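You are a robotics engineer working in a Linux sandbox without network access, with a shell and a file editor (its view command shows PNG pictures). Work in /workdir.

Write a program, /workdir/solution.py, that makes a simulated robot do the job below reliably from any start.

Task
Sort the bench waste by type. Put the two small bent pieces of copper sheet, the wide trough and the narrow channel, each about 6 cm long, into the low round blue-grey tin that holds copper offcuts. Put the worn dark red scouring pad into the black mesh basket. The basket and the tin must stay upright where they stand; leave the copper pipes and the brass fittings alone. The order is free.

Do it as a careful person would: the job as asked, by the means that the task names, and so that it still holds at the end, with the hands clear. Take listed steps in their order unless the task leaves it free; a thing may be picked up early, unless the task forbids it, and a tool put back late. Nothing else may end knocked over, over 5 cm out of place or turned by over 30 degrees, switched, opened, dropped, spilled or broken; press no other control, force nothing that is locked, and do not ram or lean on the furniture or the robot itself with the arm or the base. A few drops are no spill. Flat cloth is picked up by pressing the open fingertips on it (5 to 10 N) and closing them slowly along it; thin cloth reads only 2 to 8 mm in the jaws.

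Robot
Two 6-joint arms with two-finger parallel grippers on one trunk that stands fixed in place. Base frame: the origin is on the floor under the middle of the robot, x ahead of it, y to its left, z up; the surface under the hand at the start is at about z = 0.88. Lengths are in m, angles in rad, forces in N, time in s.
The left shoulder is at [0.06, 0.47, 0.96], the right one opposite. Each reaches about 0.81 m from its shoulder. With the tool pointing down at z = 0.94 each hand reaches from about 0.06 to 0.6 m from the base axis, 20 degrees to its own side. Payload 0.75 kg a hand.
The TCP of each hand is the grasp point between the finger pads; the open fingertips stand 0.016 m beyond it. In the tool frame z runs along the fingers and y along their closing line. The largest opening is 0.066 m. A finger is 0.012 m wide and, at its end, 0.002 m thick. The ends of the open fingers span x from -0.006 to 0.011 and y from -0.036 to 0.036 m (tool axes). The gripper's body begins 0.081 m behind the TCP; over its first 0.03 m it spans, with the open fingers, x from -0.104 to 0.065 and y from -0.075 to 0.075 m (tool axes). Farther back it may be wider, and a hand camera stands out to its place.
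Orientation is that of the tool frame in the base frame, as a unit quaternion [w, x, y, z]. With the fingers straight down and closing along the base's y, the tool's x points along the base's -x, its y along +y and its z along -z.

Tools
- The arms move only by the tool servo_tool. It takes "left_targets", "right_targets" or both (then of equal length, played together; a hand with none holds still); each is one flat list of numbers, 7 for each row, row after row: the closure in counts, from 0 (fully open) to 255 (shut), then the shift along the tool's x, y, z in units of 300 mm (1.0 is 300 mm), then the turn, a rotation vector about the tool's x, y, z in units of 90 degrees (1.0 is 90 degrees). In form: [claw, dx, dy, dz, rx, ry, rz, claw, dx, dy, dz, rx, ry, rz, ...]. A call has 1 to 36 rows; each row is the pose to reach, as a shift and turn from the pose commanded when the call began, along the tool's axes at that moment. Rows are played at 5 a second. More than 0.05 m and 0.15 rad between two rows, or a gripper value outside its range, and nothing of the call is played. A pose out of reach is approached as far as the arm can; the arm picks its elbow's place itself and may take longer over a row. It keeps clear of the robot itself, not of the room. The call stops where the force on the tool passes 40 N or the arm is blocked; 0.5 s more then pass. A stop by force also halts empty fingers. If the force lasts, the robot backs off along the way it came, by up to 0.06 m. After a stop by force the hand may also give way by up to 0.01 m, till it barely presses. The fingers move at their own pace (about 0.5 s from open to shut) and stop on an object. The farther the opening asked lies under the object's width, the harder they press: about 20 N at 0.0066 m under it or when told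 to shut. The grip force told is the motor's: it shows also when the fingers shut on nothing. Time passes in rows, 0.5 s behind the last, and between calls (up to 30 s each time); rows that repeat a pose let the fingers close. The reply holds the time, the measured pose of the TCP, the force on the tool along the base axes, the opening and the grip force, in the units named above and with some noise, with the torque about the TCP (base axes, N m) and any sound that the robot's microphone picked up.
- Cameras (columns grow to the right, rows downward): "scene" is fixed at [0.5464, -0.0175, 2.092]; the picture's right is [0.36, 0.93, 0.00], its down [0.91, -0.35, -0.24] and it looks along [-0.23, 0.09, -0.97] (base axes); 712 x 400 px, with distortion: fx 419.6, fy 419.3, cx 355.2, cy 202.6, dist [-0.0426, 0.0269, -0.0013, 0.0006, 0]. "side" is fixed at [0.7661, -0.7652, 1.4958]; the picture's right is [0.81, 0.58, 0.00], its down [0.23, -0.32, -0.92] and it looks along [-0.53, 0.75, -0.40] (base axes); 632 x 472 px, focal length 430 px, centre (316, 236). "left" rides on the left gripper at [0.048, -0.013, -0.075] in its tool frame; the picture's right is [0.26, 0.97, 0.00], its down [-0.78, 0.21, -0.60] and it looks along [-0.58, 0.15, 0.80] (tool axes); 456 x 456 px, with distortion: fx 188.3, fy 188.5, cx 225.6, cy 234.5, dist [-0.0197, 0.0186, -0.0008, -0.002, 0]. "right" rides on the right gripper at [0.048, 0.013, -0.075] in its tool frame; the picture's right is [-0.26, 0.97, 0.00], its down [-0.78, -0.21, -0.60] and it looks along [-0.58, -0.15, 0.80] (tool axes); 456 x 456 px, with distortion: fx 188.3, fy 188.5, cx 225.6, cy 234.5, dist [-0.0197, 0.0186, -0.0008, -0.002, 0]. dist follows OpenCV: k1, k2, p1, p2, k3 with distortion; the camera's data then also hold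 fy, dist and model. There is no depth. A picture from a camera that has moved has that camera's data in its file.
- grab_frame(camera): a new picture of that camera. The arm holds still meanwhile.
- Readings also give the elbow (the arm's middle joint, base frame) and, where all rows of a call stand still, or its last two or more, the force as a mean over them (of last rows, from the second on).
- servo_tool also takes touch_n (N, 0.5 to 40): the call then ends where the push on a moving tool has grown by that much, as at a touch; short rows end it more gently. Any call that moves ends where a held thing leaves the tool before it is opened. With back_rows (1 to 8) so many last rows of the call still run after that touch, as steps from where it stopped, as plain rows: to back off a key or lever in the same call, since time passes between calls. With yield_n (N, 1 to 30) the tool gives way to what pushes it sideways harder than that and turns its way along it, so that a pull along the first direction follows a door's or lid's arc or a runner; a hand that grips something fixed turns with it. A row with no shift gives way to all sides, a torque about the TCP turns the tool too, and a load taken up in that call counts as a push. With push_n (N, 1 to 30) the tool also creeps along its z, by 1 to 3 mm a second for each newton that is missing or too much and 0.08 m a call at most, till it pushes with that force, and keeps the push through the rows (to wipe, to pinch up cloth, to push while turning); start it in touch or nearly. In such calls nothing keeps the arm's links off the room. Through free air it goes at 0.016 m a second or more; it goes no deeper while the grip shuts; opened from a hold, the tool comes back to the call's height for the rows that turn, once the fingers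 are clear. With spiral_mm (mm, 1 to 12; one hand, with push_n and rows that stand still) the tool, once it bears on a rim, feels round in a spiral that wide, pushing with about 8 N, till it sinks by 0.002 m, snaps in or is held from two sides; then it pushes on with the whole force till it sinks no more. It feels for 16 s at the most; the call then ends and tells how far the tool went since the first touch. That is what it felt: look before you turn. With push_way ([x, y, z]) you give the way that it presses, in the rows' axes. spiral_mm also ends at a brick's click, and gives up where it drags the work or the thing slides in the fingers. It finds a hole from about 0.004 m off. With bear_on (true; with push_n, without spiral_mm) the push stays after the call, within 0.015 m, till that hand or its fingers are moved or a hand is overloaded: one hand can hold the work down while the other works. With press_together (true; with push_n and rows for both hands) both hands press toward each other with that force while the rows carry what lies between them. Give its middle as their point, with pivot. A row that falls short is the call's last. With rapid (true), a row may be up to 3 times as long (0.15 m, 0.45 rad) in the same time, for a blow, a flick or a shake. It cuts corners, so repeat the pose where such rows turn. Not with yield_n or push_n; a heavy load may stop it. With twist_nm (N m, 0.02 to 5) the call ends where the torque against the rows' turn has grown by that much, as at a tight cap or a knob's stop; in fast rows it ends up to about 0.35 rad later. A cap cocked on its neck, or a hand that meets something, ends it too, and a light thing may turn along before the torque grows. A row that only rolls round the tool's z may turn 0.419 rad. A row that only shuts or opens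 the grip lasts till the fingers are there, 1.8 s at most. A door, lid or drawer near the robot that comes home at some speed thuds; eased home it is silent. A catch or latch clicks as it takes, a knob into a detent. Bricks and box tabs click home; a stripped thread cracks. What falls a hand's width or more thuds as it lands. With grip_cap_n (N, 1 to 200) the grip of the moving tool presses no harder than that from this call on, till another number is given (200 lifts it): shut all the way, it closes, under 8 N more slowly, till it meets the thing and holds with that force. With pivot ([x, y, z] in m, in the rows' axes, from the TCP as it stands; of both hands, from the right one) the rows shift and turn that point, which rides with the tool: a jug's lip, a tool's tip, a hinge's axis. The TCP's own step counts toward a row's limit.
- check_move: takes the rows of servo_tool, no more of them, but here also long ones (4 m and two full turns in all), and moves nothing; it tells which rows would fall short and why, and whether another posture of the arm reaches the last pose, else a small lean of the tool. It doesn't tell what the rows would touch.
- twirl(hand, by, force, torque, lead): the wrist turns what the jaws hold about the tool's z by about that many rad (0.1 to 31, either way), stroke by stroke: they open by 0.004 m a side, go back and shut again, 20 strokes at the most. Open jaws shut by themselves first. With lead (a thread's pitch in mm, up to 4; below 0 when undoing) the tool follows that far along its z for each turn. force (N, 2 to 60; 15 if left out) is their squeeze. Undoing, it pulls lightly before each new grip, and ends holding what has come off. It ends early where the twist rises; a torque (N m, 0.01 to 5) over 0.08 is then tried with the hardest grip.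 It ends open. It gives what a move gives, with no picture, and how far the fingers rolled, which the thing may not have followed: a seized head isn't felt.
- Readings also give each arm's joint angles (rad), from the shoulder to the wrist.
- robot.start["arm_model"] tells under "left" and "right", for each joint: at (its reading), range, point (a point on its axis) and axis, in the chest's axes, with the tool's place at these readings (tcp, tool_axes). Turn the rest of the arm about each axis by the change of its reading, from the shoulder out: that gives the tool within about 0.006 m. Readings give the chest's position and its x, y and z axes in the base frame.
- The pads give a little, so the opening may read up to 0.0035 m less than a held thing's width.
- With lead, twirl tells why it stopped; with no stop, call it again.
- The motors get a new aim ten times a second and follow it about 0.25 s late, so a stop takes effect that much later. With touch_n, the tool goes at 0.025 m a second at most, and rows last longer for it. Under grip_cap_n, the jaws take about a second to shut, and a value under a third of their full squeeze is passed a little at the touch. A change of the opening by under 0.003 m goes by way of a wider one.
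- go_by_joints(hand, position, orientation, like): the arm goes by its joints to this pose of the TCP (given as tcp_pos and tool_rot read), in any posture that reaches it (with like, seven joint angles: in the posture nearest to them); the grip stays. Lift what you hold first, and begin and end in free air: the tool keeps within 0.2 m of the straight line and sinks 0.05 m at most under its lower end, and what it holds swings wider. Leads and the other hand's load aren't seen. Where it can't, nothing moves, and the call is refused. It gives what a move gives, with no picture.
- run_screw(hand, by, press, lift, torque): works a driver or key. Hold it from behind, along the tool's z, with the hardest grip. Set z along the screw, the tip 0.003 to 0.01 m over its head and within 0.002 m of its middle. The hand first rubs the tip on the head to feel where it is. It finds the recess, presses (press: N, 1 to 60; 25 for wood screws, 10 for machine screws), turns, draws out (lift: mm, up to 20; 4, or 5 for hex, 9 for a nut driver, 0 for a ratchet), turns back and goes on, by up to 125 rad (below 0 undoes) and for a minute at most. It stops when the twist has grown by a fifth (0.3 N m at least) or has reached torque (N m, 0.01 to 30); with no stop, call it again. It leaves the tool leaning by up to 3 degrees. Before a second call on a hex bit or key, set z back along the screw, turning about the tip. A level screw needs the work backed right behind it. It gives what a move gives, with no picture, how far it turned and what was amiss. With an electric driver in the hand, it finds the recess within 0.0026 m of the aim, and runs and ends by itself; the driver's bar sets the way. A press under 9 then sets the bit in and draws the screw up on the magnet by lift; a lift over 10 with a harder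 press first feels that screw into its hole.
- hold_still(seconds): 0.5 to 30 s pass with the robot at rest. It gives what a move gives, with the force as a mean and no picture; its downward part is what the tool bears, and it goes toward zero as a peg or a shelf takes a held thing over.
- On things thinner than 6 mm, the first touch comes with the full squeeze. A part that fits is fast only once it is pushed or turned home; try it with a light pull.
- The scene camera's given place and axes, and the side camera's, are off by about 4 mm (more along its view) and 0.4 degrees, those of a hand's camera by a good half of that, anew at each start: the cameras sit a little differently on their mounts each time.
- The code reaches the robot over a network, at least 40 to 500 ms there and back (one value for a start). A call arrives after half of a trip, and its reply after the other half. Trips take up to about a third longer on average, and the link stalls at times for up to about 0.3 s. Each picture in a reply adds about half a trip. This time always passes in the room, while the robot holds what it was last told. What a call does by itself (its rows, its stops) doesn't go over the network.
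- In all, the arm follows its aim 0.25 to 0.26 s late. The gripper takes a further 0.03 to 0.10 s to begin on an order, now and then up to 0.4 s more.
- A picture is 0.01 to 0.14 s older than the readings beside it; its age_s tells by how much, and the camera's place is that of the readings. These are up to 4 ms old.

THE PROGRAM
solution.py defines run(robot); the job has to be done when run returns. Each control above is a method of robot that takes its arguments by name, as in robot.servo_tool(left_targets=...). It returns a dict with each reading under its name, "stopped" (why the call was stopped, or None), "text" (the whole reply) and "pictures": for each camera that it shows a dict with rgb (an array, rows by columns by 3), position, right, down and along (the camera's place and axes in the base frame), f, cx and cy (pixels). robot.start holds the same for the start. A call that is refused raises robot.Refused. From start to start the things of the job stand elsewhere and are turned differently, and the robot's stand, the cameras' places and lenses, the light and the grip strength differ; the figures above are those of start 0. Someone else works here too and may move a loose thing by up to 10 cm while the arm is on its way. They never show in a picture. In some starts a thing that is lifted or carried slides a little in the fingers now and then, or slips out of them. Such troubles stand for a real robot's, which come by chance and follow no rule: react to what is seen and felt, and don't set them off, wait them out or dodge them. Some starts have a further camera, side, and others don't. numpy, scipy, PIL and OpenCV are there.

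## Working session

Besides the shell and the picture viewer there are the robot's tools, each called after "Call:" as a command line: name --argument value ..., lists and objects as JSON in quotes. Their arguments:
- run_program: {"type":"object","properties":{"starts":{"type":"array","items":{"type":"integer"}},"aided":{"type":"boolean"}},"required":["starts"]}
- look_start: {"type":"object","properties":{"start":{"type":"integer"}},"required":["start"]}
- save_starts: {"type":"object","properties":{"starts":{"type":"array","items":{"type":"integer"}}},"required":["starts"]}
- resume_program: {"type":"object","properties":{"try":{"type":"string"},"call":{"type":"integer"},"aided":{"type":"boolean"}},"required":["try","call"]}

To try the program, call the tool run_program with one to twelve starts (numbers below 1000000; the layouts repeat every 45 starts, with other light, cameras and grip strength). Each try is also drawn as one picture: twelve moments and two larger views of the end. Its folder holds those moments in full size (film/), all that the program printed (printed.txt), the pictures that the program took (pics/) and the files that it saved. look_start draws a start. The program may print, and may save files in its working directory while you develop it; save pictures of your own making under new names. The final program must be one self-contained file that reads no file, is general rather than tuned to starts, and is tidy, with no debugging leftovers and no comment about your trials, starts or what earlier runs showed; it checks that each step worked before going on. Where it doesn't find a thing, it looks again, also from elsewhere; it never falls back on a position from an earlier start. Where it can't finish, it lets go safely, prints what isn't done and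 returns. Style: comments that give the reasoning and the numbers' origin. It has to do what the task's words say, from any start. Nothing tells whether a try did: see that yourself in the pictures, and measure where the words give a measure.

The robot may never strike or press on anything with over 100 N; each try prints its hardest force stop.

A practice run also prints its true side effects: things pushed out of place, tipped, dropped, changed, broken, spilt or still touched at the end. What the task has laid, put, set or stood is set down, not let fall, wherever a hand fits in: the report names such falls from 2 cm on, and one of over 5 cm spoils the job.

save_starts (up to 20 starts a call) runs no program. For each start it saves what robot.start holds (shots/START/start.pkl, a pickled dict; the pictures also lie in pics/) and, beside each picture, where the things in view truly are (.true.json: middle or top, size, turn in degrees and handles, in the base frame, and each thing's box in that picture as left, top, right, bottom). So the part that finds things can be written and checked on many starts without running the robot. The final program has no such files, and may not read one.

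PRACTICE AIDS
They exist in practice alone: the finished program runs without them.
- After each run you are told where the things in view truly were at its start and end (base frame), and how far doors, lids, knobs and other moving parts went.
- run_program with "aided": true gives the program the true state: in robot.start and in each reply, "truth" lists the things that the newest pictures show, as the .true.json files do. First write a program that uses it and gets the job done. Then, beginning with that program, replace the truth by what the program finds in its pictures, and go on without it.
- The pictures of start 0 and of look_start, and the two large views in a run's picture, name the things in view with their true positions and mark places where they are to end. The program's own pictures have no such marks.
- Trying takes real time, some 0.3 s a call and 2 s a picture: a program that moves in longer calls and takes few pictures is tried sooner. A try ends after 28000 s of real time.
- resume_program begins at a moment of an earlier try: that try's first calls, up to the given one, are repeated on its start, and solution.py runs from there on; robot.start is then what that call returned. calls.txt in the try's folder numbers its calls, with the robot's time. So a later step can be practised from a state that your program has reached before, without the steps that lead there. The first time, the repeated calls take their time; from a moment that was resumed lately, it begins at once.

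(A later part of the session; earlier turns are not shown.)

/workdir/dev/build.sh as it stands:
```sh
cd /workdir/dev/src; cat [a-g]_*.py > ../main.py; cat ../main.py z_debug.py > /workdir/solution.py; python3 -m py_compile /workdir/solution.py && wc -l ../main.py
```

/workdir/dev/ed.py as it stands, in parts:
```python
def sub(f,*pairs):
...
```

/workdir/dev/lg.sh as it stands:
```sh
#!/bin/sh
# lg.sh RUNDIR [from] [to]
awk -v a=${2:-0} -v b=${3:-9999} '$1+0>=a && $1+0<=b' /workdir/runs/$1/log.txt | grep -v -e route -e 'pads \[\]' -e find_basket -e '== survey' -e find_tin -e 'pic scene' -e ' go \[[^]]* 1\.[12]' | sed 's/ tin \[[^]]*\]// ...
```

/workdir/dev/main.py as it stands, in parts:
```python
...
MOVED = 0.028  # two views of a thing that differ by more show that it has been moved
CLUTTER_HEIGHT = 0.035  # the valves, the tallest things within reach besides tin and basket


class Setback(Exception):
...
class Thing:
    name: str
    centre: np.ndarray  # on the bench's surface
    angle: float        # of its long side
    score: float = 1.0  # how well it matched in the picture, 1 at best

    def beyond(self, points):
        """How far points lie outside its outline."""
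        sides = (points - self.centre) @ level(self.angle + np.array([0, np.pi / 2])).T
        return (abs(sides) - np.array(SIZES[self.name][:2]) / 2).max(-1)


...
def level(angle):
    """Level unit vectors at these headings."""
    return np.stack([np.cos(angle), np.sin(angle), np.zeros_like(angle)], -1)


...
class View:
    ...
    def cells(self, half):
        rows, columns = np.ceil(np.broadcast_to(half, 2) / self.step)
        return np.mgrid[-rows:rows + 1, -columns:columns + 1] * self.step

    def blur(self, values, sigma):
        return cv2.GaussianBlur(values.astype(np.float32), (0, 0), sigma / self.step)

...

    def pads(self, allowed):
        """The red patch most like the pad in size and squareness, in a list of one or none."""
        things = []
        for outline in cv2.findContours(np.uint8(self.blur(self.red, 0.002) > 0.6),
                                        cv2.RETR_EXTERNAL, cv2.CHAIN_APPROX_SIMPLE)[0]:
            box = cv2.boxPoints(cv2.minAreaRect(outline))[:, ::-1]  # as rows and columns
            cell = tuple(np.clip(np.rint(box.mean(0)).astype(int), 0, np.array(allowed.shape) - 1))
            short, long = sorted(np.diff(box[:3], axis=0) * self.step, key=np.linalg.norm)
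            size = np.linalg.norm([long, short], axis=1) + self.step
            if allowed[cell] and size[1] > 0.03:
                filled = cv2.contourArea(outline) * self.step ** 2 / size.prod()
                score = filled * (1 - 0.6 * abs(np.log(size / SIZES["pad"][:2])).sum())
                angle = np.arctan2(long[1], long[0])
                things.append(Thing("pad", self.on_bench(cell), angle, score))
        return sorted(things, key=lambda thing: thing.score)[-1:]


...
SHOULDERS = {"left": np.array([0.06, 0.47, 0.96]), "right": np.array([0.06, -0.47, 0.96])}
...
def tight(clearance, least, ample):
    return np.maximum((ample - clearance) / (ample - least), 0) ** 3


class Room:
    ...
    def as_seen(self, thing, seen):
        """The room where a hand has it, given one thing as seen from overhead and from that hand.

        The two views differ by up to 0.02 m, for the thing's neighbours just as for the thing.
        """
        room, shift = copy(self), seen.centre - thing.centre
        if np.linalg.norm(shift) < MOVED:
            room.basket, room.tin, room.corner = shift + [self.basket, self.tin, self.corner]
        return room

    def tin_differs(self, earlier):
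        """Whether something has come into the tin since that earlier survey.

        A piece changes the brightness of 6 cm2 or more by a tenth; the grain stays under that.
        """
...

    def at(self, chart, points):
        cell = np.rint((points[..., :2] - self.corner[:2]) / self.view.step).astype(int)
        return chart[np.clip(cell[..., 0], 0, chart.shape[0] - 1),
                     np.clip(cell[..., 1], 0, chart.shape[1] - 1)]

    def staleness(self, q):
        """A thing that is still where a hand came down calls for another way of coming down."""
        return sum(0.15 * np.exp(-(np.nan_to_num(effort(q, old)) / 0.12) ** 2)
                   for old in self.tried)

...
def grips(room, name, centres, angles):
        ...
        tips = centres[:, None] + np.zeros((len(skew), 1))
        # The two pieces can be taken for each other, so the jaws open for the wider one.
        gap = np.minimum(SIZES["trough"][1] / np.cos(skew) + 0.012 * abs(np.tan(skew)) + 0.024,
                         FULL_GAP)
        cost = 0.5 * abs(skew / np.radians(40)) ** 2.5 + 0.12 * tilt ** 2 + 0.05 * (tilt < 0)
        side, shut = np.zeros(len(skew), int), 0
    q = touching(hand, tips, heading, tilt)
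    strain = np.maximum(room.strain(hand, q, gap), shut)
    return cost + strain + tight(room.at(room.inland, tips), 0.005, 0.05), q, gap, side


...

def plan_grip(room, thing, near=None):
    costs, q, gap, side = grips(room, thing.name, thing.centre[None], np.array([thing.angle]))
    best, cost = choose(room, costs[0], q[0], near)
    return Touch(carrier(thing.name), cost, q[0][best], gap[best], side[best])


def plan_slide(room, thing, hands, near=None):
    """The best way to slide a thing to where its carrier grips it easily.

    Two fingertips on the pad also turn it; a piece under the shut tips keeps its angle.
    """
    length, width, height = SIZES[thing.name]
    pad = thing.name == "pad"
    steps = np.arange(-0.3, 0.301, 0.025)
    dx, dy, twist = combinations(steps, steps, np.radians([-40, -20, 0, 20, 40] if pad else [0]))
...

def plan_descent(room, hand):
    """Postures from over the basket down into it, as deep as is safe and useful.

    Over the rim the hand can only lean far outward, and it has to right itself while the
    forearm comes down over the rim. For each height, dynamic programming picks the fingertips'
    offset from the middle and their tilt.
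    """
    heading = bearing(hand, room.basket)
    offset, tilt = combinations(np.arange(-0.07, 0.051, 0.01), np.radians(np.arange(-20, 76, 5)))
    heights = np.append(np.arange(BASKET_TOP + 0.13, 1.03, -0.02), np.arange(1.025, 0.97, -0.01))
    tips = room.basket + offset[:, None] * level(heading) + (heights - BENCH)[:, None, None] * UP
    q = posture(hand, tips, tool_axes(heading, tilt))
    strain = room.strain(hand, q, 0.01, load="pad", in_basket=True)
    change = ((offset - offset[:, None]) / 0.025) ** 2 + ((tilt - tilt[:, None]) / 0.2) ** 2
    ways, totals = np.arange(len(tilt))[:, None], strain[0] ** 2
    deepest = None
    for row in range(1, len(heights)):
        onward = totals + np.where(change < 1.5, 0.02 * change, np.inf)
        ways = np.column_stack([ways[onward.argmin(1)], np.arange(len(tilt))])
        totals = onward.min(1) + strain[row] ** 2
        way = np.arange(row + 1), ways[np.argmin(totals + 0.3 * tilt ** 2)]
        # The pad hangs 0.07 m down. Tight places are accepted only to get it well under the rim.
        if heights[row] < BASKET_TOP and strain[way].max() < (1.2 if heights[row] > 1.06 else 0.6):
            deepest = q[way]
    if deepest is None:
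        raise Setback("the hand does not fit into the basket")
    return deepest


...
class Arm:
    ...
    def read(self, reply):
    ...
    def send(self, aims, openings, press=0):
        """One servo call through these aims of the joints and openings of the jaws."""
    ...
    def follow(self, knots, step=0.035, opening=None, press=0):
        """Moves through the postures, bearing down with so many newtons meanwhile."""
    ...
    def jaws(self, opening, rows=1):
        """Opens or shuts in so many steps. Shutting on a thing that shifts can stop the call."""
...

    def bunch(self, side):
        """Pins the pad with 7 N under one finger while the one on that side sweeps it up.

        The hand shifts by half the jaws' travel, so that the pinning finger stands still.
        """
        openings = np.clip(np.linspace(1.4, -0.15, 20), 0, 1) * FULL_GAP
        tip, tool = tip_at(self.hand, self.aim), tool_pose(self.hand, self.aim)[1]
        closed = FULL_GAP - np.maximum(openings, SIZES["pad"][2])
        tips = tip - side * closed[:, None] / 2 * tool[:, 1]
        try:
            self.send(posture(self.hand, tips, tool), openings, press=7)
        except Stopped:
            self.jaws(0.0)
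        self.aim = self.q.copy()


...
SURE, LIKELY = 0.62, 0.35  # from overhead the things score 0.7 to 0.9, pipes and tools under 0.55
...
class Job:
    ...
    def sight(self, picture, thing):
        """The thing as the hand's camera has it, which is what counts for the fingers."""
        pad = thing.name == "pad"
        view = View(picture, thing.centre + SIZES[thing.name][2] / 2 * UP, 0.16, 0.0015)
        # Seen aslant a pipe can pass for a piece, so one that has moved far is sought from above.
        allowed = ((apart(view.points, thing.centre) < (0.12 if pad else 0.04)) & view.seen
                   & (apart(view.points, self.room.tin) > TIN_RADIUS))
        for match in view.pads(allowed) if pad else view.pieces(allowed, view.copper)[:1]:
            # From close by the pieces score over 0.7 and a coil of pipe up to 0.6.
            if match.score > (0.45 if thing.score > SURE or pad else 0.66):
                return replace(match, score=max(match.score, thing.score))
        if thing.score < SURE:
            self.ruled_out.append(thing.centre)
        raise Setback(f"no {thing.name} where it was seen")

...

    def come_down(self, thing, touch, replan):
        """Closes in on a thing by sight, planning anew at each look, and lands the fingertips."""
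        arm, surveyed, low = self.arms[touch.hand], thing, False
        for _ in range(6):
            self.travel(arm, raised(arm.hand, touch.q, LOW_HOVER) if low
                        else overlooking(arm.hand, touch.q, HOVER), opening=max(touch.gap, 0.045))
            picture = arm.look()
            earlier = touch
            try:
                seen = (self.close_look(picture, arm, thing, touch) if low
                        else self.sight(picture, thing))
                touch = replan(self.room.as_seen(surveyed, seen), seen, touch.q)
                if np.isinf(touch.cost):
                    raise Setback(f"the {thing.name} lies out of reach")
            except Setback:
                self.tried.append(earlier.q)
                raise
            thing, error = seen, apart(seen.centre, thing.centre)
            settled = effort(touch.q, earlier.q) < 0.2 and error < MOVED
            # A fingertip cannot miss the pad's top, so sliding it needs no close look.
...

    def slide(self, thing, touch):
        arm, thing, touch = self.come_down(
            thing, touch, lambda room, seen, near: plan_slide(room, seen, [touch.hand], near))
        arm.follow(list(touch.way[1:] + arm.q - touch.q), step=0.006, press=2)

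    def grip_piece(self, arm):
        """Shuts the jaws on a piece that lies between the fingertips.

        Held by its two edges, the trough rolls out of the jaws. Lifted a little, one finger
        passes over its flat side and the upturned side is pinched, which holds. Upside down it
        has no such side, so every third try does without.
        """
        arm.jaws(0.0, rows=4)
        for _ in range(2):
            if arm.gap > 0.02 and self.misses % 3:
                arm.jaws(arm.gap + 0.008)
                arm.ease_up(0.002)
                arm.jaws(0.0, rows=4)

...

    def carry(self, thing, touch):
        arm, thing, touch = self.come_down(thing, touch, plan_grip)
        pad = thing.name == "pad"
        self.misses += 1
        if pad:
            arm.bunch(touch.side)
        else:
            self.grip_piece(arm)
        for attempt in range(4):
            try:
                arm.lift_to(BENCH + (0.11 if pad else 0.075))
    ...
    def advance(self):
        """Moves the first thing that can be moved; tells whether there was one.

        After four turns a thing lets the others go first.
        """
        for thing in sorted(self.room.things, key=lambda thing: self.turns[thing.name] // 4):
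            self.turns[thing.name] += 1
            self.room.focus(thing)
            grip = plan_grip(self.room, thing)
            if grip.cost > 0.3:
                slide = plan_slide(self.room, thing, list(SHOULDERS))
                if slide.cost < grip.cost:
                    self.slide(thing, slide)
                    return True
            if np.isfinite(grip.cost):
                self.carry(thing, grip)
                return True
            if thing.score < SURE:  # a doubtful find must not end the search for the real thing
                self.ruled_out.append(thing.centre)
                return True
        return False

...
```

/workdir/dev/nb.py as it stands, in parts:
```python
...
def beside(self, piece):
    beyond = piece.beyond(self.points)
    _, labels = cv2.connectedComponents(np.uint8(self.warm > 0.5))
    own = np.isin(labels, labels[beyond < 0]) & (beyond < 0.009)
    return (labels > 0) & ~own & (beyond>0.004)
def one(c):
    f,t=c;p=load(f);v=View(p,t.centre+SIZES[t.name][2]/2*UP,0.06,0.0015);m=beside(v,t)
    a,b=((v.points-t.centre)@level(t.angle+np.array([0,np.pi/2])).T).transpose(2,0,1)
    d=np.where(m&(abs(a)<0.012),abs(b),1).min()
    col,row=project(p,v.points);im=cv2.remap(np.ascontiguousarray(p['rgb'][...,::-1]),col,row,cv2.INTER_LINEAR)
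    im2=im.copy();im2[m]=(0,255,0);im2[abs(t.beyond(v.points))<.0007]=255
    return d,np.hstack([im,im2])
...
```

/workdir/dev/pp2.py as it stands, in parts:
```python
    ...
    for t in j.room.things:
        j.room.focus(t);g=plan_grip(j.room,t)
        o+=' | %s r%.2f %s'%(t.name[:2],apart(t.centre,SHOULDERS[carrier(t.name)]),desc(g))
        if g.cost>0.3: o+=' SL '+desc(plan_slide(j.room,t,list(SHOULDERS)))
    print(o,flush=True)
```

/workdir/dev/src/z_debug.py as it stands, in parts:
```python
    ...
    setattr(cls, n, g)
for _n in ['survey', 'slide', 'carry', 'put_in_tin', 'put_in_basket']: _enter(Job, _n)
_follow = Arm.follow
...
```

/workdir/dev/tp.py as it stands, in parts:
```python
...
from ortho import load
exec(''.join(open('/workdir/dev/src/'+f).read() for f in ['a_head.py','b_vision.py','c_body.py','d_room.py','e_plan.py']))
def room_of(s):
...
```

View /workdir/view/a.png

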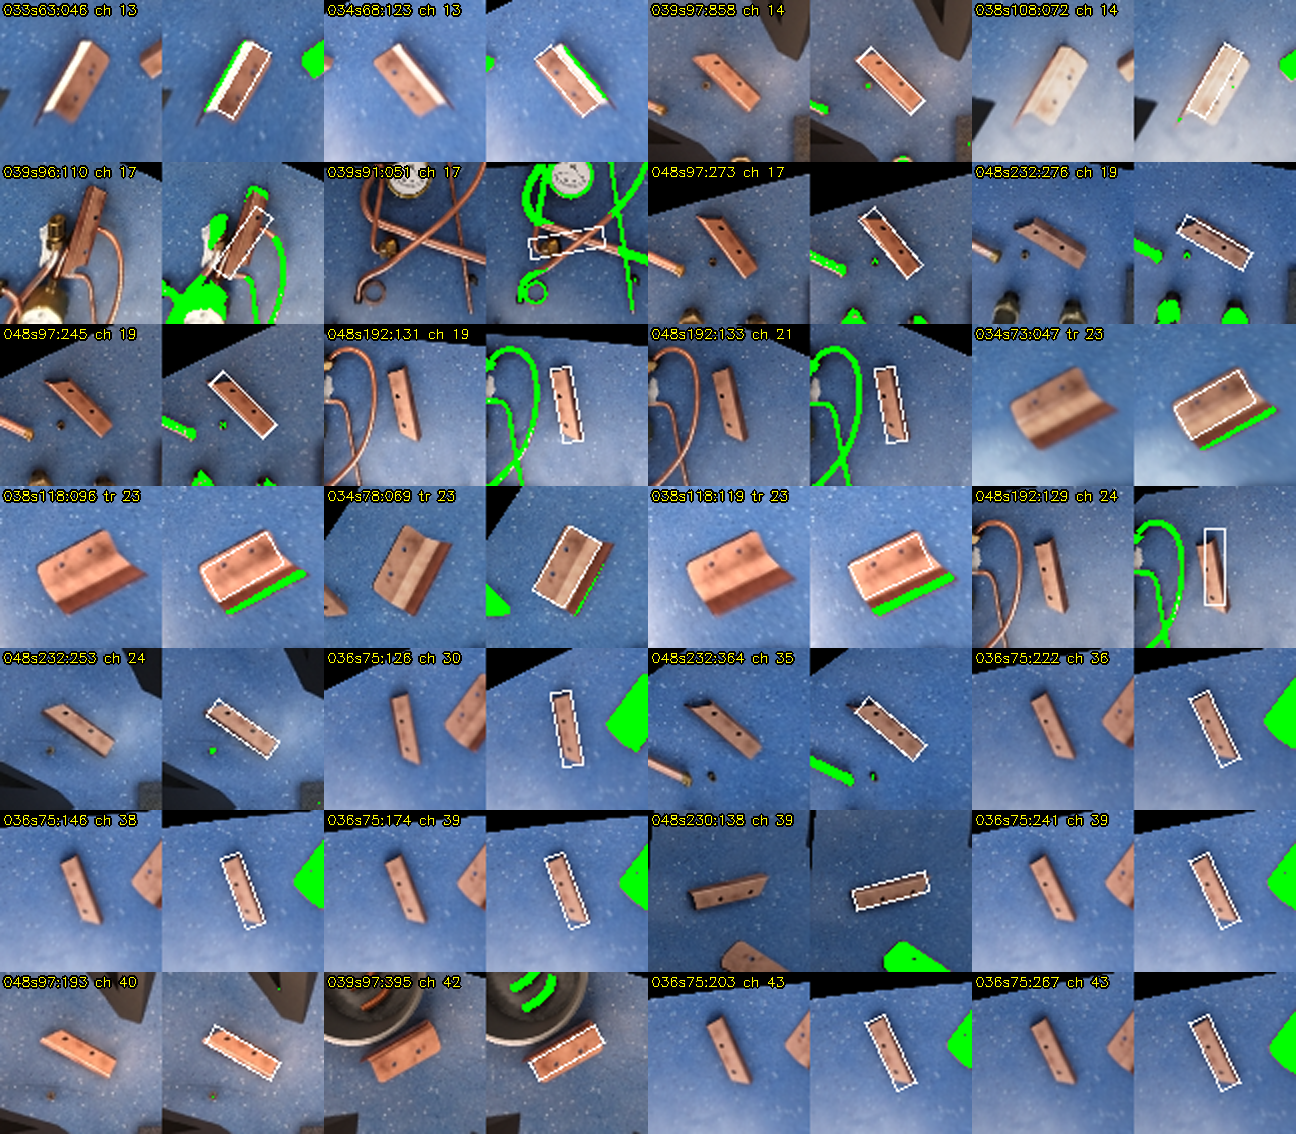

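```bash
cd /workdir/dev; cp main.py main_old.py; python3 pp2.py > /tmp/pp_old.txt; cat > /tmp/e.py <<'EOF'
from ed import sub
sub('a_head.py',
'''    score: float = 1.0  # how well it matched in the picture, 1 at best
''','''    score: float = 1.0  # how well it matched in the picture, 1 at best
    neighbours: np.ndarray = None  # offsets of the metal that a hand's camera saw round it
''')
sub('b_vision.py',
'''    def pads(self, allowed):''','''    def neighbours(self, piece):
        """Offsets from a piece of the other copper and brass within 0.05 m.

        Seen aslant, its own patch spreads up to 0.016 m past its outline; a patch that spreads
        farther takes in something that touches it.
        """
        beyond = piece.beyond(self.points)
        _, labels = cv2.connectedComponents(np.uint8(self.blur(self.warm, 0.0015) > 0.35))
        own = np.isin(labels, labels[beyond < 0]) & (labels > 0)
        if (beyond[own] > 0.022).any():
            own &= beyond < 0.006
        return self.points[(labels > 0) & ~own & (beyond < 0.05)] - piece.centre

    def pads(self, allowed):''')
sub('d_room.py',
'''            room.basket, room.tin, room.corner = shift + [self.basket, self.tin, self.corner]
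        return room
''','''            room.basket, room.tin, room.corner = shift + [self.basket, self.tin, self.corner]
        if seen.neighbours is not None:  # from overhead a thin pipe hardly shows
            metal = np.zeros_like(self.heights)
            metal[room.cells(seen.centre + seen.neighbours)] = PIPE_HEIGHT
            room.heights = np.maximum(self.heights, cv2.dilate(metal, np.ones((3, 3))))
        return room
''',
('''    def at(self, chart, points):''','''    def staleness'''),
'''    def cells(self, points):
        cell = np.rint((points[..., :2] - self.corner[:2]) / self.view.step).astype(int)
        return tuple(np.moveaxis(np.clip(cell, 0, np.array(self.heights.shape) - 1), -1, 0))

    def at(self, chart, points):
        return chart[self.cells(points)]

''')
sub('a_head.py','''CLUTTER_HEIGHT = 0.035  # the valves, the tallest things within reach besides tin and basket
''','''CLUTTER_HEIGHT = 0.035  # the valves, the tallest things within reach besides tin and basket
PIPE_HEIGHT = 0.012
''')
sub('e_plan.py',
'''    return cost + strain + tight(room.at(room.inland, tips), 0.005, 0.05), q, gap, side
''','''    # Whatever else lies between the open fingers would be taken along.
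    between = tips[..., None, :] + (np.linspace(-0.5, 0.5, 9)[:, None] * gap[:, None, None]
                                    * level(heading + np.pi / 2)[..., None, :])
    strain += 0.6 * (room.at(room.heights, between) > 0).any(-1)
    return cost + strain + tight(room.at(room.inland, tips), 0.005, 0.05), q, gap, side
''',
'def plan_grip(room, thing, near=None):','def plan_grip(room, thing, near):',
'def plan_slide(room, thing, hands, near=None):','def plan_slide(room, thing, hands, near):',
'''def plan_descent(room, hand):''','''def plan_touch(room, thing, earlier=None):
    """A grip if that is easy, else the cheaper of a grip and a slide.

    A hand that is on its way keeps to a slide, and to a grip unless that has become much worse.
    """
    hands, near, loyalty = ([earlier.hand], earlier.q, 0.3) if earlier else ([*SHOULDERS], None, 0)
    if earlier and earlier.way is not None:
        return plan_slide(room, thing, hands, near)
    grip = plan_grip(room, thing, near)
    if grip.cost < 0.3 + loyalty:
        return grip
    slide = plan_slide(room, thing, hands, near)
    return slide if slide.cost + loyalty < grip.cost else grip


def plan_descent(room, hand):''')
sub('f_arm.py',
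'''    def bunch(self, side):''','''    def scoop(self):
        """Shuts the jaws on a flat piece while 5 N hold the fingertips down on the bench.

        The channel's walls flare toward the bench, and it squirts out unless it is held at their
        very foot. But the hand leans a few degrees, so it lands on one finger, and that rises as
        the jaws shut. They pause just short of the channel, for only then does the push go deeper.
        """
        openings = [*np.linspace(self.gap, 0.022, 5)[1:], *[0.022] * 4, 0.015, 0.008, 0, 0]
        try:
            self.send([self.aim] * len(openings), openings, press=5)
        except Stopped:
            self.jaws(0.0)
        self.aim = self.q.copy()

    def bunch(self, side):''')
sub('g_job.py',
'''                return replace(match, score=max(match.score, thing.score))
''','''                return replace(match, score=max(match.score, thing.score),
                               neighbours=None if pad else view.neighbours(match))
''',
'def come_down(self, thing, touch, replan):','def come_down(self, thing, touch):',
'touch = replan(self.room.as_seen(surveyed, seen), seen, touch.q)','touch = plan_touch(self.room.as_seen(surveyed, seen), seen, earlier)',
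('''    def slide(self, thing, touch):''','''    def grip_piece'''),'',
'''        arm.jaws(0.0, rows=4)
        for _ in range(2):''','''        arm.scoop()
        for _ in range(2):''',
'''    def carry(self, thing, touch):
        arm, thing, touch = self.come_down(thing, touch, plan_grip)
''','''    def carry(self, arm, thing, touch):
''',
('''            grip = plan_grip(self.room, thing)
''','''            if thing.score < SURE:  # a doubtful'''),
'''            touch = plan_touch(self.room, thing)
            if np.isfinite(touch.cost):
                arm, thing, touch = self.come_down(thing, touch)
                if touch.way is None:
                    self.carry(arm, thing, touch)
                else:
                    arm.follow(list(touch.way[1:] + arm.q - touch.q), step=0.006, press=2)
                return True
''')
sub('z_debug.py',"['survey', 'slide', 'carry',","['survey', 'come_down', 'carry',")
EOF
PYTHONPATH=. python3 /tmp/e.py; sh build.sh; sed -i 's/plan_grip(j.room,t)/plan_grip(j.room,t,None)/; s/list(SHOULDERS)))/list(SHOULDERS),None))/' pp2.py; python3 pp2.py > /tmp/pp_new.txt; diff /tmp/pp_old.txt /tmp/pp_new.txt; cat dv.py
```

```text
1334 ../main.py
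import sys;sys.path.insert(0,'/workdir/dev')
from ortho import loadpic;from mont import mont
import glob
exec(open('/workdir/dev/main.py').read())
def pic(run,n): return loadpic(glob.glob(f'/workdir/runs/{run}*/pics/{n:03d}_*.png')[0])
def show(p,v,maps):
    c,r=project(p,v.points);im=cv2.remap(np.ascontiguousarray(p['rgb'][...,::-1]),c,r,1)
    S=300/im.shape[0];f=lambda m:cv2.resize(np.ascontiguousarray(m[::-1,::-1]),None,fx=S,fy=S,interpolation=cv2.INTER_NEAREST)
    return [cv2.resize(np.ascontiguousarray(p['rgb'][...,::-1]),(300,300)),f(im)]+[f(np.repeat(np.uint8(255*np.clip(m,0,1))[...,None],3,2)) for m in maps]
```

```bash
cd /workdir/dev; python3 - <<'EOF'
s=open('nb.py').read()
s=s.replace("m=beside(v,t)","n=v.neighbours(t)+t.centre;m=np.zeros(v.seen.shape,bool);m[tuple(np.rint((n-v.points[0,0])[:,:2]/v.step).astype(int).T)]=True").replace("0.06,0.0015","0.09,0.0015").replace("[:28]","[:20]").replace("4,2,[","4,1.4,[")
open('nb.py','w').write(s)
EOF
python3 nb.py
```

```text
223 [(0.02, np.int64(8)), (0.025, np.int64(12)), (0.03, np.int64(13)), (0.035, np.int64(13)), (0.04, np.int64(18)), (0.05, np.int64(27))]
```

View /workdir/view/a.png

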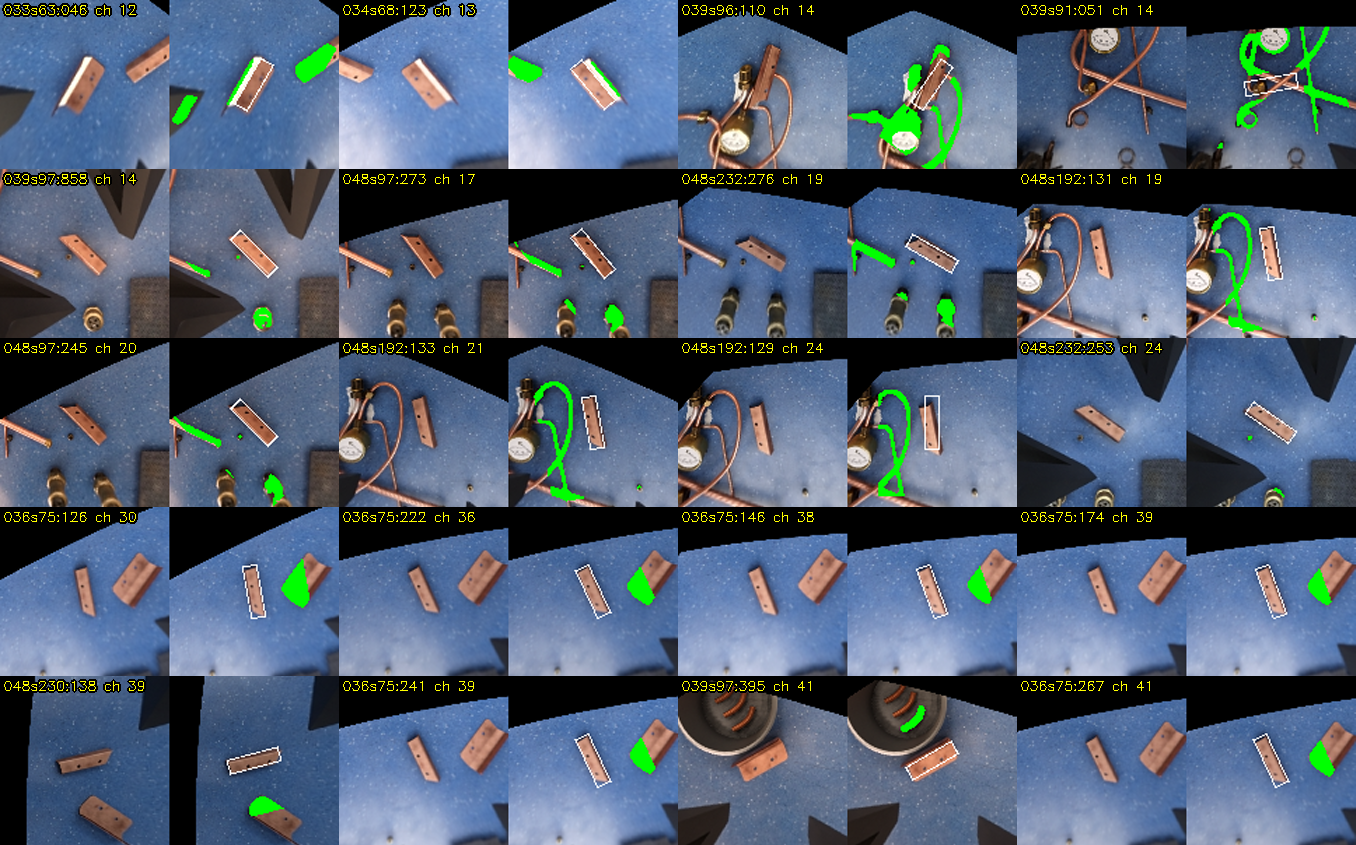

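```bash
cd /workdir/dev; cat > /tmp/e.py <<'EOF'
from ed import sub
sub('b_vision.py',
('''        Seen aslant, its own patch''','''    def pads(self'''),
'''        Seen aslant, its own patch, with any white glint in it, spreads up to 0.016 m past its
        outline; a patch that spreads farther takes in something that touches it.
        """
        beyond, metal = piece.beyond(self.points), self.blur(self.warm, 0.0015) > 0.35
        _, labels = cv2.connectedComponents(np.uint8(metal | (self.light > 235)))
        own = metal & np.isin(labels, labels[beyond < 0])
        if (beyond[own] > 0.022).any():
            own &= beyond < 0.006
        return self.points[metal & ~own & (beyond < 0.05)] - piece.centre

''')
EOF
PYTHONPATH=. python3 /tmp/e.py; sh build.sh; python3 nb.py
```

```text
1334 ../main.py
223 [(0.02, np.int64(6)), (0.025, np.int64(10)), (0.03, np.int64(11)), (0.035, np.int64(11)), (0.04, np.int64(16)), (0.05, np.int64(25))]
```

Call:
run_program --starts '[192,232,97,75,96,255]' --aided true

```text
start 192: the program ran to its end; ended at 192 s after 119 calls; force stops 0; side effects: none; picture: runs/051_start192/film.png
truly, at the start (base frame, m): copper trough middle [0.582, -0.071, 0.884], turned -82.0 degrees; scrap tin middle [0.364, -0.281, 0.903], turned 113.0 degrees; copper channel middle [0.513, -0.135, 0.884], turned 169.0 degrees; scouring pad middle [0.332, -0.097, 0.886]; waste paper basket middle [0.404, 0.268, 1.025], turned -84.0 degrees; wire brush middle [0.31, 0.57, 0.9], turned -88.0 degrees; pipe offcut middle [0.348, -0.288, 0.887], turned 113.0 degrees; pipe offcut middle [0.363, -0.281, 0.887], turned 113.0 degrees; pipe offcut middle [0.379, -0.274, 0.887], turned 113.0 degrees; copper boiler plate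 middle [0.549, 0.51, 0.883], turned -90.0 degrees; union nut on the gauge pipe middle [0.533, -0.256, 0.886], turned -89.0 degrees; steel parts tray middle [0.59, -0.61, 0.891], turned 0.0 degrees; steel cab side middle [0.547, 0.68, 0.881], turned -90.0 degrees; pressure gauge middle [0.602, -0.267, 0.89], turned -89.0 degrees; bent copper pipe middle [0.61, -0.333, 0.887], turned -90.0 degrees; pen middle [0.35, -0.83, 0.885], turned -85.0 degrees
truly, at the end (base frame, m): copper trough middle [0.362, -0.285, 0.893], turned -57.0 degrees; scrap tin middle [0.364, -0.281, 0.903], turned 113.0 degrees; copper channel middle [0.362, -0.297, 0.895], turned -167.0 degrees; scouring pad middle [0.365, 0.275, 0.89]; waste paper basket middle [0.404, 0.268, 1.025], turned -84.0 degrees; wire brush middle [0.31, 0.57, 0.9], turned -88.0 degrees; vice jaw middle [0.264, 0.9, 0.948], slid to 0.0 (shut 0.0, open 0.08); pen middle [0.35, -0.83, 0.885], turned -85.0 degrees
truly, parts that move: vice jaw slides from 0 (shut) to 80 (open) mm: 0 at the start, 0 to 0 on the way, 0 at the end; valve adjuster turns from -180 (shut) to 180 (open) degrees: 0 at the start, 0 to 0 on the way, -0 at the end; valve adjuster turns from -180 (shut) to 180 (open) degrees: 0 at the start, 0 to 0 on the way, 0 at the end; valve adjuster turns from -180 (shut) to 180 (open) degrees: -0 at the start, -0 to -0 on the way, -0 at the end; timer dial turns from 0 (shut) to 120 (open) degrees: 0 at the start, 0 to 0 on the way, 0 at the end; valve lever turns from 0 (shut) to 60 (open) degrees: -0 at the start, -0 to -0 on the way, -0 at the end
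Looking again: no channel where it was seen.
All sorted.

start 232: the program ran to its end; ended at 172 s after 95 calls; force stops 0; side effects: none; picture: runs/051_start232/film.png
truly, at the start (base frame, m): copper trough middle [0.526, -0.034, 0.884], turned 5.0 degrees; scrap tin middle [0.252, -0.241, 0.903], turned 126.0 degrees; copper channel middle [0.556, -0.131, 0.884], turned 84.0 degrees; scouring pad middle [0.399, -0.067, 0.886]; waste paper basket middle [0.381, 0.228, 1.025], turned 28.0 degrees; wire brush middle [0.26, 0.57, 0.9], turned -88.0 degrees; copper boiler plate middle [0.499, 0.51, 0.883], turned -90.0 degrees; pipe offcut middle [0.238, -0.251, 0.887], turned 126.0 degrees; pipe offcut middle [0.251, -0.241, 0.887], turned 126.0 degrees; pipe offcut middle [0.265, -0.231, 0.887], turned 126.0 degrees; union nut on the bent pipe middle [0.525, -0.314, 0.885], turned -90.0 degrees; steel parts tray middle [0.54, -0.61, 0.891], turned 0.0 degrees; steel cab side middle [0.497, 0.68, 0.881], turned -90.0 degrees; timer dial middle [0.621, 0.536, 0.918], turned to 0.0 degrees (shut 0.0, open 120.0); bent copper pipe middle [0.56, -0.333, 0.887], turned -90.0 degrees; pressure gauge middle [0.552, -0.267, 0.89], turned -89.0 degrees
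truly, at the end (base frame, m): copper trough middle [0.252, -0.236, 0.893], turned -6.0 degrees; scrap tin middle [0.252, -0.241, 0.903], turned 126.0 degrees; copper channel middle [0.257, -0.245, 0.895], turned 64.0 degrees; scouring pad middle [0.355, 0.246, 0.89]; waste paper basket middle [0.381, 0.228, 1.025], turned 28.0 degrees; wire brush middle [0.26, 0.57, 0.9], turned -88.0 degrees; copper boiler plate middle [0.499, 0.51, 0.883], turned -90.0 degrees; steel cab side middle [0.497, 0.68, 0.881], turned -90.0 degrees; pen middle [0.3, -0.83, 0.885], turned -85.0 degrees; vice jaw middle [0.214, 0.9, 0.948], slid to 0.0 (shut 0.0, open 0.08); index card middle [0.385, -0.815, 0.88], turned -87.0 degrees; steel parts tray middle [0.54, -0.61, 0.891], turned 0.0 degrees; pump lever middle [0.584, -0.83, 1.033], turned to -0.0 degrees (shut 0.0, open 30.0)
truly, parts that move: timer dial turns from 0 (shut) to 120 (open) degrees: 0 at the start, 0 to 0 on the way, 0 at the end; vice jaw slides from 0 (shut) to 80 (open) mm: 0 at the start, 0 to 0 on the way, 0 at the end; pump lever turns from 0 (shut) to 30 (open) degrees: -0 at the start, -0 to -0 on the way, -0 at the end; bath lid turns from 0 (shut) to 105 (open) degrees: -0 at the start, -0 to -0 on the way, -0 at the end; valve adjuster turns from -180 (shut) to 180 (open) degrees: 0 at the start, 0 to 0 on the way, 0 at the end; valve adjuster turns from -180 (shut) to 180 (open) degrees: -0 at the start, -0 to -0 on the way, -0 at the end; valve adjuster turns from -180 (shut) to 180 (open) degrees: 0 at the start, 0 to 0 on the way, -0 at the end; valve spindle slides from 0 (shut) to 2 (open) mm: -0 at the start, -0 to -0 on the way, -0 at the end
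All sorted.

start 97: the program ran to its end; ended at 200 s after 122 calls; force stops 0; side effects: none; picture: runs/051_start97/film.png
truly, at the start (base frame, m): copper trough middle [0.526, -0.034, 0.884], turned 5.0 degrees; scrap tin middle [0.252, -0.241, 0.903], turned 126.0 degrees; copper channel middle [0.556, -0.131, 0.884], turned 84.0 degrees; scouring pad middle [0.399, -0.067, 0.886]; waste paper basket middle [0.381, 0.228, 1.025], turned 28.0 degrees; wire brush middle [0.26, 0.57, 0.9], turned -88.0 degrees; copper boiler plate middle [0.499, 0.51, 0.883], turned -90.0 degrees; pipe offcut middle [0.238, -0.251, 0.887], turned 126.0 degrees; pipe offcut middle [0.251, -0.241, 0.887], turned 126.0 degrees; pipe offcut middle [0.265, -0.231, 0.887], turned 126.0 degrees; union nut on the bent pipe middle [0.525, -0.314, 0.885], turned -90.0 degrees; steel parts tray middle [0.54, -0.61, 0.891], turned 0.0 degrees; union nut on the gauge pipe middle [0.483, -0.256, 0.886], turned -89.0 degrees; steel cab side middle [0.497, 0.68, 0.881], turned -90.0 degrees; timer dial middle [0.621, 0.536, 0.918], turned to 0.0 degrees (shut 0.0, open 120.0); bent copper pipe middle [0.56, -0.333, 0.887], turned -90.0 degrees
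truly, at the end (base frame, m): copper trough middle [0.257, -0.233, 0.9], turned -12.0 degrees; scrap tin middle [0.253, -0.238, 0.903], turned 126.0 degrees; copper channel middle [0.246, -0.237, 0.894], turned 65.0 degrees; scouring pad middle [0.363, 0.248, 0.89]; waste paper basket middle [0.381, 0.228, 1.025], turned 28.0 degrees; wire brush middle [0.26, 0.57, 0.9], turned -88.0 degrees; copper boiler plate middle [0.499, 0.51, 0.883], turned -90.0 degrees; steel cab side middle [0.497, 0.68, 0.881], turned -90.0 degrees; pen middle [0.3, -0.83, 0.885], turned -85.0 degrees; vice jaw middle [0.214, 0.9, 0.948], slid to 0.0 (shut 0.0, open 0.08); index card middle [0.385, -0.815, 0.88], turned -87.0 degrees; steel parts tray middle [0.54, -0.61, 0.891], turned 0.0 degrees; pump lever middle [0.584, -0.83, 1.033], turned to -0.0 degrees (shut 0.0, open 30.0)
truly, parts that move: timer dial turns from 0 (shut) to 120 (open) degrees: 0 at the start, 0 to 0 on the way, 0 at the end; vice jaw slides from 0 (shut) to 80 (open) mm: 0 at the start, 0 to 0 on the way, 0 at the end; pump lever turns from 0 (shut) to 30 (open) degrees: -0 at the start, -0 to -0 on the way, -0 at the end; bath lid turns from 0 (shut) to 105 (open) degrees: -0 at the start, -0 to -0 on the way, -0 at the end; valve adjuster turns from -180 (shut) to 180 (open) degrees: 0 at the start, 0 to 0 on the way, -0 at the end; valve adjuster turns from -180 (shut) to 180 (open) degrees: -0 at the start, -0 to -0 on the way, -0 at the end; valve adjuster turns from -180 (shut) to 180 (open) degrees: 0 at the start, 0 to 0 on the way, 0 at the end; valve spindle slides from 0 (shut) to 2 (open) mm: -0 at the start, -0 to -0 on the way, -0 at the end
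Carrying the channel: stopped in row 3 (right hand): the held thing left the tool; the commanded pose is now the measured one.
Carrying the channel: it has slipped out.
Looking again: the channel was not delivered.
All sorted.

start 75: the program ran to its end; ended at 188 s after 112 calls; force stops 0; side effects: none; picture: runs/051_start75/film.png
truly, at the start (base frame, m): copper trough middle [0.549, -0.136, 0.884], turned -104.0 degrees; scrap tin middle [0.431, -0.302, 0.903], turned -93.0 degrees; copper channel middle [0.55, -0.202, 0.884], turned -167.0 degrees; scouring pad middle [0.405, -0.173, 0.886]; waste paper basket middle [0.426, 0.092, 1.025], turned -144.0 degrees; wire brush middle [0.31, 0.47, 0.9], turned -88.0 degrees; pipe offcut middle [0.415, -0.302, 0.887], turned -93.0 degrees; pipe offcut middle [0.431, -0.302, 0.887], turned -93.0 degrees; pipe offcut middle [0.448, -0.303, 0.887], turned -93.0 degrees; copper boiler plate middle [0.549, 0.41, 0.883], turned -90.0 degrees; union nut on the gauge pipe middle [0.533, -0.356, 0.886], turned -89.0 degrees; steel cab side middle [0.547, 0.58, 0.881], turned -90.0 degrees; vice jaw middle [0.264, 0.8, 0.948], slid to 0.0 (shut 0.0, open 0.08); pressure gauge middle [0.602, -0.367, 0.89], turned -89.0 degrees; thick copper pipe middle [0.594, -0.345, 0.887], turned -90.0 degrees; bent copper pipe middle [0.61, -0.433, 0.887], turned -90.0 degrees
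truly, at the end (base frame, m): copper trough middle [0.428, -0.309, 0.895], turned -74.0 degrees; scrap tin middle [0.431, -0.302, 0.903], turned -93.0 degrees; copper channel middle [0.433, -0.304, 0.901], turned -172.0 degrees; scouring pad middle [0.431, 0.127, 0.89]; waste paper basket middle [0.426, 0.092, 1.025], turned -144.0 degrees; vice jaw middle [0.264, 0.8, 0.948], slid to 0.0 (shut 0.0, open 0.08); wire brush middle [0.31, 0.47, 0.9], turned -88.0 degrees
truly, parts that move: vice jaw slides from 0 (shut) to 80 (open) mm: 0 at the start, 0 to 0 on the way, 0 at the end; vice screw bar turns from 0 (shut) to 200 (open) degrees: 0 at the start, 0 to 0 on the way, 0 at the end; valve adjuster turns from -180 (shut) to 180 (open) degrees: 0 at the start, 0 to 0 on the way, 0 at the end; valve adjuster turns from -180 (shut) to 180 (open) degrees: -0 at the start, -0 to -0 on the way, -0 at the end; valve adjuster turns from -180 (shut) to 180 (open) degrees: 0 at the start, 0 to 0 on the way, -0 at the end; timer dial turns from 0 (shut) to 120 (open) degrees: 0 at the start, 0 to 0 on the way, 0 at the end; bath lid turns from 0 (shut) to 105 (open) degrees: -0 at the start, -0 to -0 on the way, -0 at the end
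All sorted.

start 96: the program ran to its end; ended at 183 s after 111 calls; force stops 0; side effects: none; picture: runs/051_start96/film.png
truly, at the start (base frame, m): copper trough middle [0.494, -0.111, 0.884], turned -108.0 degrees; scrap tin middle [0.274, -0.427, 0.903], turned -67.0 degrees; copper channel middle [0.552, -0.231, 0.884], turned 126.0 degrees; scouring pad middle [0.275, -0.164, 0.886]; waste paper basket middle [0.448, 0.175, 1.025], turned -96.0 degrees; wire brush middle [0.26, 0.47, 0.9], turned -88.0 degrees; pipe offcut middle [0.29, -0.421, 0.887], turned -67.0 degrees; pipe offcut middle [0.275, -0.427, 0.887], turned -67.0 degrees; pipe offcut middle [0.259, -0.434, 0.887], turned -67.0 degrees; copper boiler plate middle [0.499, 0.41, 0.883], turned -90.0 degrees; union nut on the gauge pipe middle [0.483, -0.356, 0.886], turned -89.0 degrees; steel cab side middle [0.497, 0.58, 0.881], turned -90.0 degrees; union nut on the bent pipe middle [0.525, -0.414, 0.885], turned -90.0 degrees; pressure gauge middle [0.552, -0.367, 0.89], turned -89.0 degrees; thick copper pipe middle [0.544, -0.345, 0.887], turned -90.0 degrees; bent copper pipe middle [0.56, -0.433, 0.887], turned -90.0 degrees
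truly, at the end (base frame, m): copper trough middle [0.271, -0.424, 0.891], turned -117.0 degrees; scrap tin middle [0.274, -0.427, 0.903], turned -67.0 degrees; copper channel middle [0.268, -0.427, 0.898], turned 176.0 degrees; scouring pad middle [0.417, 0.192, 0.89]; waste paper basket middle [0.448, 0.175, 1.025], turned -96.0 degrees; wire brush middle [0.26, 0.47, 0.9], turned -88.0 degrees; vice jaw middle [0.214, 0.8, 0.948], slid to 0.0 (shut 0.0, open 0.08); vice screw bar middle [0.135, 0.8, 0.926], turned to 0.0 degrees (shut 0.0, open 200.0); steel cab side middle [0.497, 0.58, 0.881], turned -90.0 degrees
truly, parts that move: vice jaw slides from 0 (shut) to 80 (open) mm: 0 at the start, 0 to 0 on the way, 0 at the end; vice screw bar turns from 0 (shut) to 200 (open) degrees: 0 at the start, 0 to 0 on the way, 0 at the end; valve adjuster turns from -180 (shut) to 180 (open) degrees: 0 at the start, 0 to 0 on the way, 0 at the end; timer dial turns from 0 (shut) to 120 (open) degrees: 0 at the start, 0 to 0 on the way, 0 at the end; bath lid turns from 0 (shut) to 105 (open) degrees: -0 at the start, -0 to -0 on the way, -0 at the end; valve adjuster turns from -180 (shut) to 180 (open) degrees: 0 at the start, 0 to 0 on the way, 0 at the end; valve adjuster turns from -180 (shut) to 180 (open) degrees: -0 at the start, -0 to -0 on the way, -0 at the end; valve lever turns from 0 (shut) to 60 (open) degrees: -0 at the start, -0 to -0 on the way, -0 at the end
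Looking again: no channel where it was seen.
Carrying the trough: stopped in row 9 (right hand): the held thing left the tool; the commanded pose is now the measured one.
All sorted.

start 255: the program ran to its end; ended at 206 s after 117 calls; force stops 0; side effects: none; picture: runs/051_start255/film.png
truly, at the start (base frame, m): copper trough middle [0.549, -0.136, 0.884], turned -104.0 degrees; scrap tin middle [0.431, -0.302, 0.903], turned -93.0 degrees; copper channel middle [0.55, -0.202, 0.884], turned -167.0 degrees; scouring pad middle [0.405, -0.173, 0.886]; waste paper basket middle [0.426, 0.092, 1.025], turned -144.0 degrees; wire brush middle [0.31, 0.47, 0.9], turned -88.0 degrees; pipe offcut middle [0.415, -0.302, 0.887], turned -93.0 degrees; pipe offcut middle [0.431, -0.302, 0.887], turned -93.0 degrees; pipe offcut middle [0.448, -0.303, 0.887], turned -93.0 degrees; copper boiler plate middle [0.549, 0.41, 0.883], turned -90.0 degrees; steel cab side middle [0.547, 0.58, 0.881], turned -90.0 degrees; union nut on the bent pipe middle [0.575, -0.414, 0.885], turned -90.0 degrees; vice jaw middle [0.264, 0.8, 0.948], slid to 0.0 (shut 0.0, open 0.08); pressure gauge middle [0.602, -0.367, 0.89], turned -89.0 degrees; thick copper pipe middle [0.594, -0.345, 0.887], turned -90.0 degrees; bent copper pipe middle [0.61, -0.433, 0.887], turned -90.0 degrees
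truly, at the end (base frame, m): copper trough middle [0.425, -0.301, 0.893], turned -64.0 degrees; scrap tin middle [0.431, -0.302, 0.903], turned -93.0 degrees; copper channel middle [0.434, -0.307, 0.895], turned -164.0 degrees; scouring pad middle [0.391, 0.085, 0.89]; waste paper basket middle [0.426, 0.092, 1.025], turned -144.0 degrees; wire brush middle [0.31, 0.47, 0.9], turned -88.0 degrees
truly, parts that move: vice jaw slides from 0 (shut) to 80 (open) mm: 0 at the start, 0 to 0 on the way, 0 at the end; vice screw bar turns from 0 (shut) to 200 (open) degrees: 0 at the start, 0 to 0 on the way, 0 at the end; valve adjuster turns from -180 (shut) to 180 (open) degrees: -0 at the start, -0 to -0 on the way, -0 at the end; valve adjuster turns from -180 (shut) to 180 (open) degrees: 0 at the start, 0 to 0 on the way, 0 at the end; valve adjuster turns from -180 (shut) to 180 (open) degrees: -0 at the start, -0 to -0 on the way, -0 at the end; timer dial turns from 0 (shut) to 120 (open) degrees: 0 at the start, 0 to 0 on the way, 0 at the end; bath lid turns from 0 (shut) to 105 (open) degrees: -0 at the start, -0 to -0 on the way, -0 at the end; start button slides from 0 (shut) to 3 (open) mm: -0 at the start, -0 to -0 on the way, -0 at the end
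Carrying the channel: stopped in row 5 (right hand): the held thing left the tool; the commanded pose is now the measured one.
Looking again: the channel was not delivered.
All sorted.
```

```bash
cd /workdir; sh dev/lg.sh 051_start192 125 175 | grep -v ' go '; echo; sh dev/lg.sh 051_start96 | grep -A14 -B8 'left the tool' | head -50
```

```text
125.8 r land [ 0.363 -0.267 0.925] low 0.923 939.4 935.2 930.5 924.6 F [-7. -5. -1.]
127.5 r jaws [ 0.363 -0.267 0.924] F [-2. 0. 1.] g 0.0128 0.1
133.1 tin_differs True 
133.1 pieces [channel(0.5000 -0.1375 a10 s0.75), channel(0.5075 -0.1525 a70 s0.16)] 
133.1 plan_grip Touch(right c0.01 tilt12 hd10 d0.533 gap0.051) 
133.1 == come_down channel(0.5000 -0.1375 a10 s1.00) Touch(right c0.01 tilt12 hd10 d0.533 gap0.051)
139.5 pic right call 87 trough [0.364, -0.279, 0.894] channel [0.513, -0.135, 0.884]
139.5 pieces [channel(0.5075 -0.1375 a5 s0.91), channel(0.5150 -0.1525 a70 s0.22)] 
139.5 plan_grip Touch(right c0.01 tilt12 hd5 d0.540 gap0.051) 
141.8 pic right call 89 trough [0.364, -0.279, 0.894] channel [0.525, -0.064, 0.884]
141.8 pieces [channel(0.5045 -0.0985 a95 s0.13), trough(0.5345 -0.1420 a125 s0.00)] 
141.8 PRINT Looking again: no channel where it was seen.
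149.6 pieces [channel(0.5150 -0.0550 a20 s0.75), trough(0.5200 -0.0700 a130 s0.16)] 
149.6 plan_grip Touch(right c0.05 tilt30 hd20 d0.536 gap0.051) 
149.6 == come_down channel(0.5150 -0.0550 a20 s1.00) Touch(right c0.05 tilt30 hd20 d0.536 gap0.051)
157.7 pic right call 95 trough [0.364, -0.279, 0.894] channel [0.527, -0.054, 0.884]
157.7 pieces [channel(0.5225 -0.0625 a25 s0.89), channel(0.5345 -0.0745 a90 s0.22)] 
157.7 plan_grip Touch(right c0.05 tilt30 hd25 d0.532 gap0.051) 
159.8 pic right call 97 trough [0.364, -0.279, 0.894] channel [0.527, -0.054, 0.884]
159.8 pieces [channel(0.5270 -0.0640 a25 s0.91), channel(0.5030 -0.0580 a140 s0.25)] 
159.8 plan_grip Touch(right c0.05 tilt30 hd25 d0.533 gap0.051) 
169.5 r land [ 0.533 -0.063 0.882] low 0.871 896.2 892.1 889.6 884.8 884.6 881.9 881.8 881.8 881.8 F [-10. -9. 6.]
169.5 == carry channel(0.5254 -0.0647 a25 s1.00) Touch(right c0.05 tilt30 hd25 d0.533 gap0.051)
173.6 r jaws [ 0.533 -0.058 0.881] F [-3. 0. 9.] g 0.0149 28.8

109.9 r jaws [ 0.501 -0.12 0.881] F [10. 11. 13.] g 0.0346 0.5
117.3 r ease 881.3 881.3 881.2 881.0 881.1 881.5 881.6 881.9 884.2
119.0 r jaws [ 0.499 -0.121 0.886] F [19. 19. 0.] g 0.0007 20.0
120.5 r go [ 0.502 -0.119 0.956] err [ 0. -1. 1.] F [ 3. 4. -6.] g 0.0007 
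120.5 pic right call 72 trough [0.495, -0.119, 0.955] channel [0.558, -0.171, 0.884]
120.5 in_hand [True, -0.013] 
120.5 == put_in_tin
124.4 r go [ 0.366 -0.263 0.976] err [ 0. -1. -5.] F [13. 7. 2.] g 0.0007 
127.2 STOP call 75 stopped in row 9 (right hand): the held thing left the tool
127.2 r go [ 0.289 -0.418 0.971] err [2. 4. 1.] F [-10. -3. -3.] g 0.0 
127.2 PRINT Carrying the trough: stopped in row 9 (right hand): the held thing left the tool
127.2 pic right call 76 trough [0.272, -0.423, 0.891] channel [0.558, -0.171, 0.884]
127.2 in_hand [True, -0.008] 
127.2 == put_in_tin
128.5 r go [ 0.29 -0.42 0.971] err [3. 2. 1.] F [9. 2. 2.] g 0.0 
128.5 pic right call 78 trough [0.272, -0.423, 0.891] channel [0.558, -0.171, 0.884]
128.5 tin_below [[ 0.27 -0.425 0.88 ], 0.965] 
128.5 in_hand [True, -0.006] 
131.2 r go [ 0.274 -0.418 0.928] err [ 1. 1. -2.] F [ 1. -0. 5.] g 0.0 
134.0 r land [ 0.272 -0.419 0.916] low 0.914 928.0 924.9 919.9 915.8 F [-2. -2. 5.]
135.5 r jaws [ 0.271 -0.419 0.915] F [-0. -2. 3.] g 0.0119 0.0
137.6 r go [ 0.272 -0.419 0.986] err [ 1. -0. 2.] F [ 2. 1. -9.] g 0.0119 
140.3 tin_differs True 
140.3 pieces [channel(0.5575 -0.1700 a160 s0.83), trough(0.5550 -0.1525 a90 s0.18)] 
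140.3 pads [pad(0.5975 0.7350 a0 s-0.01)] 
```

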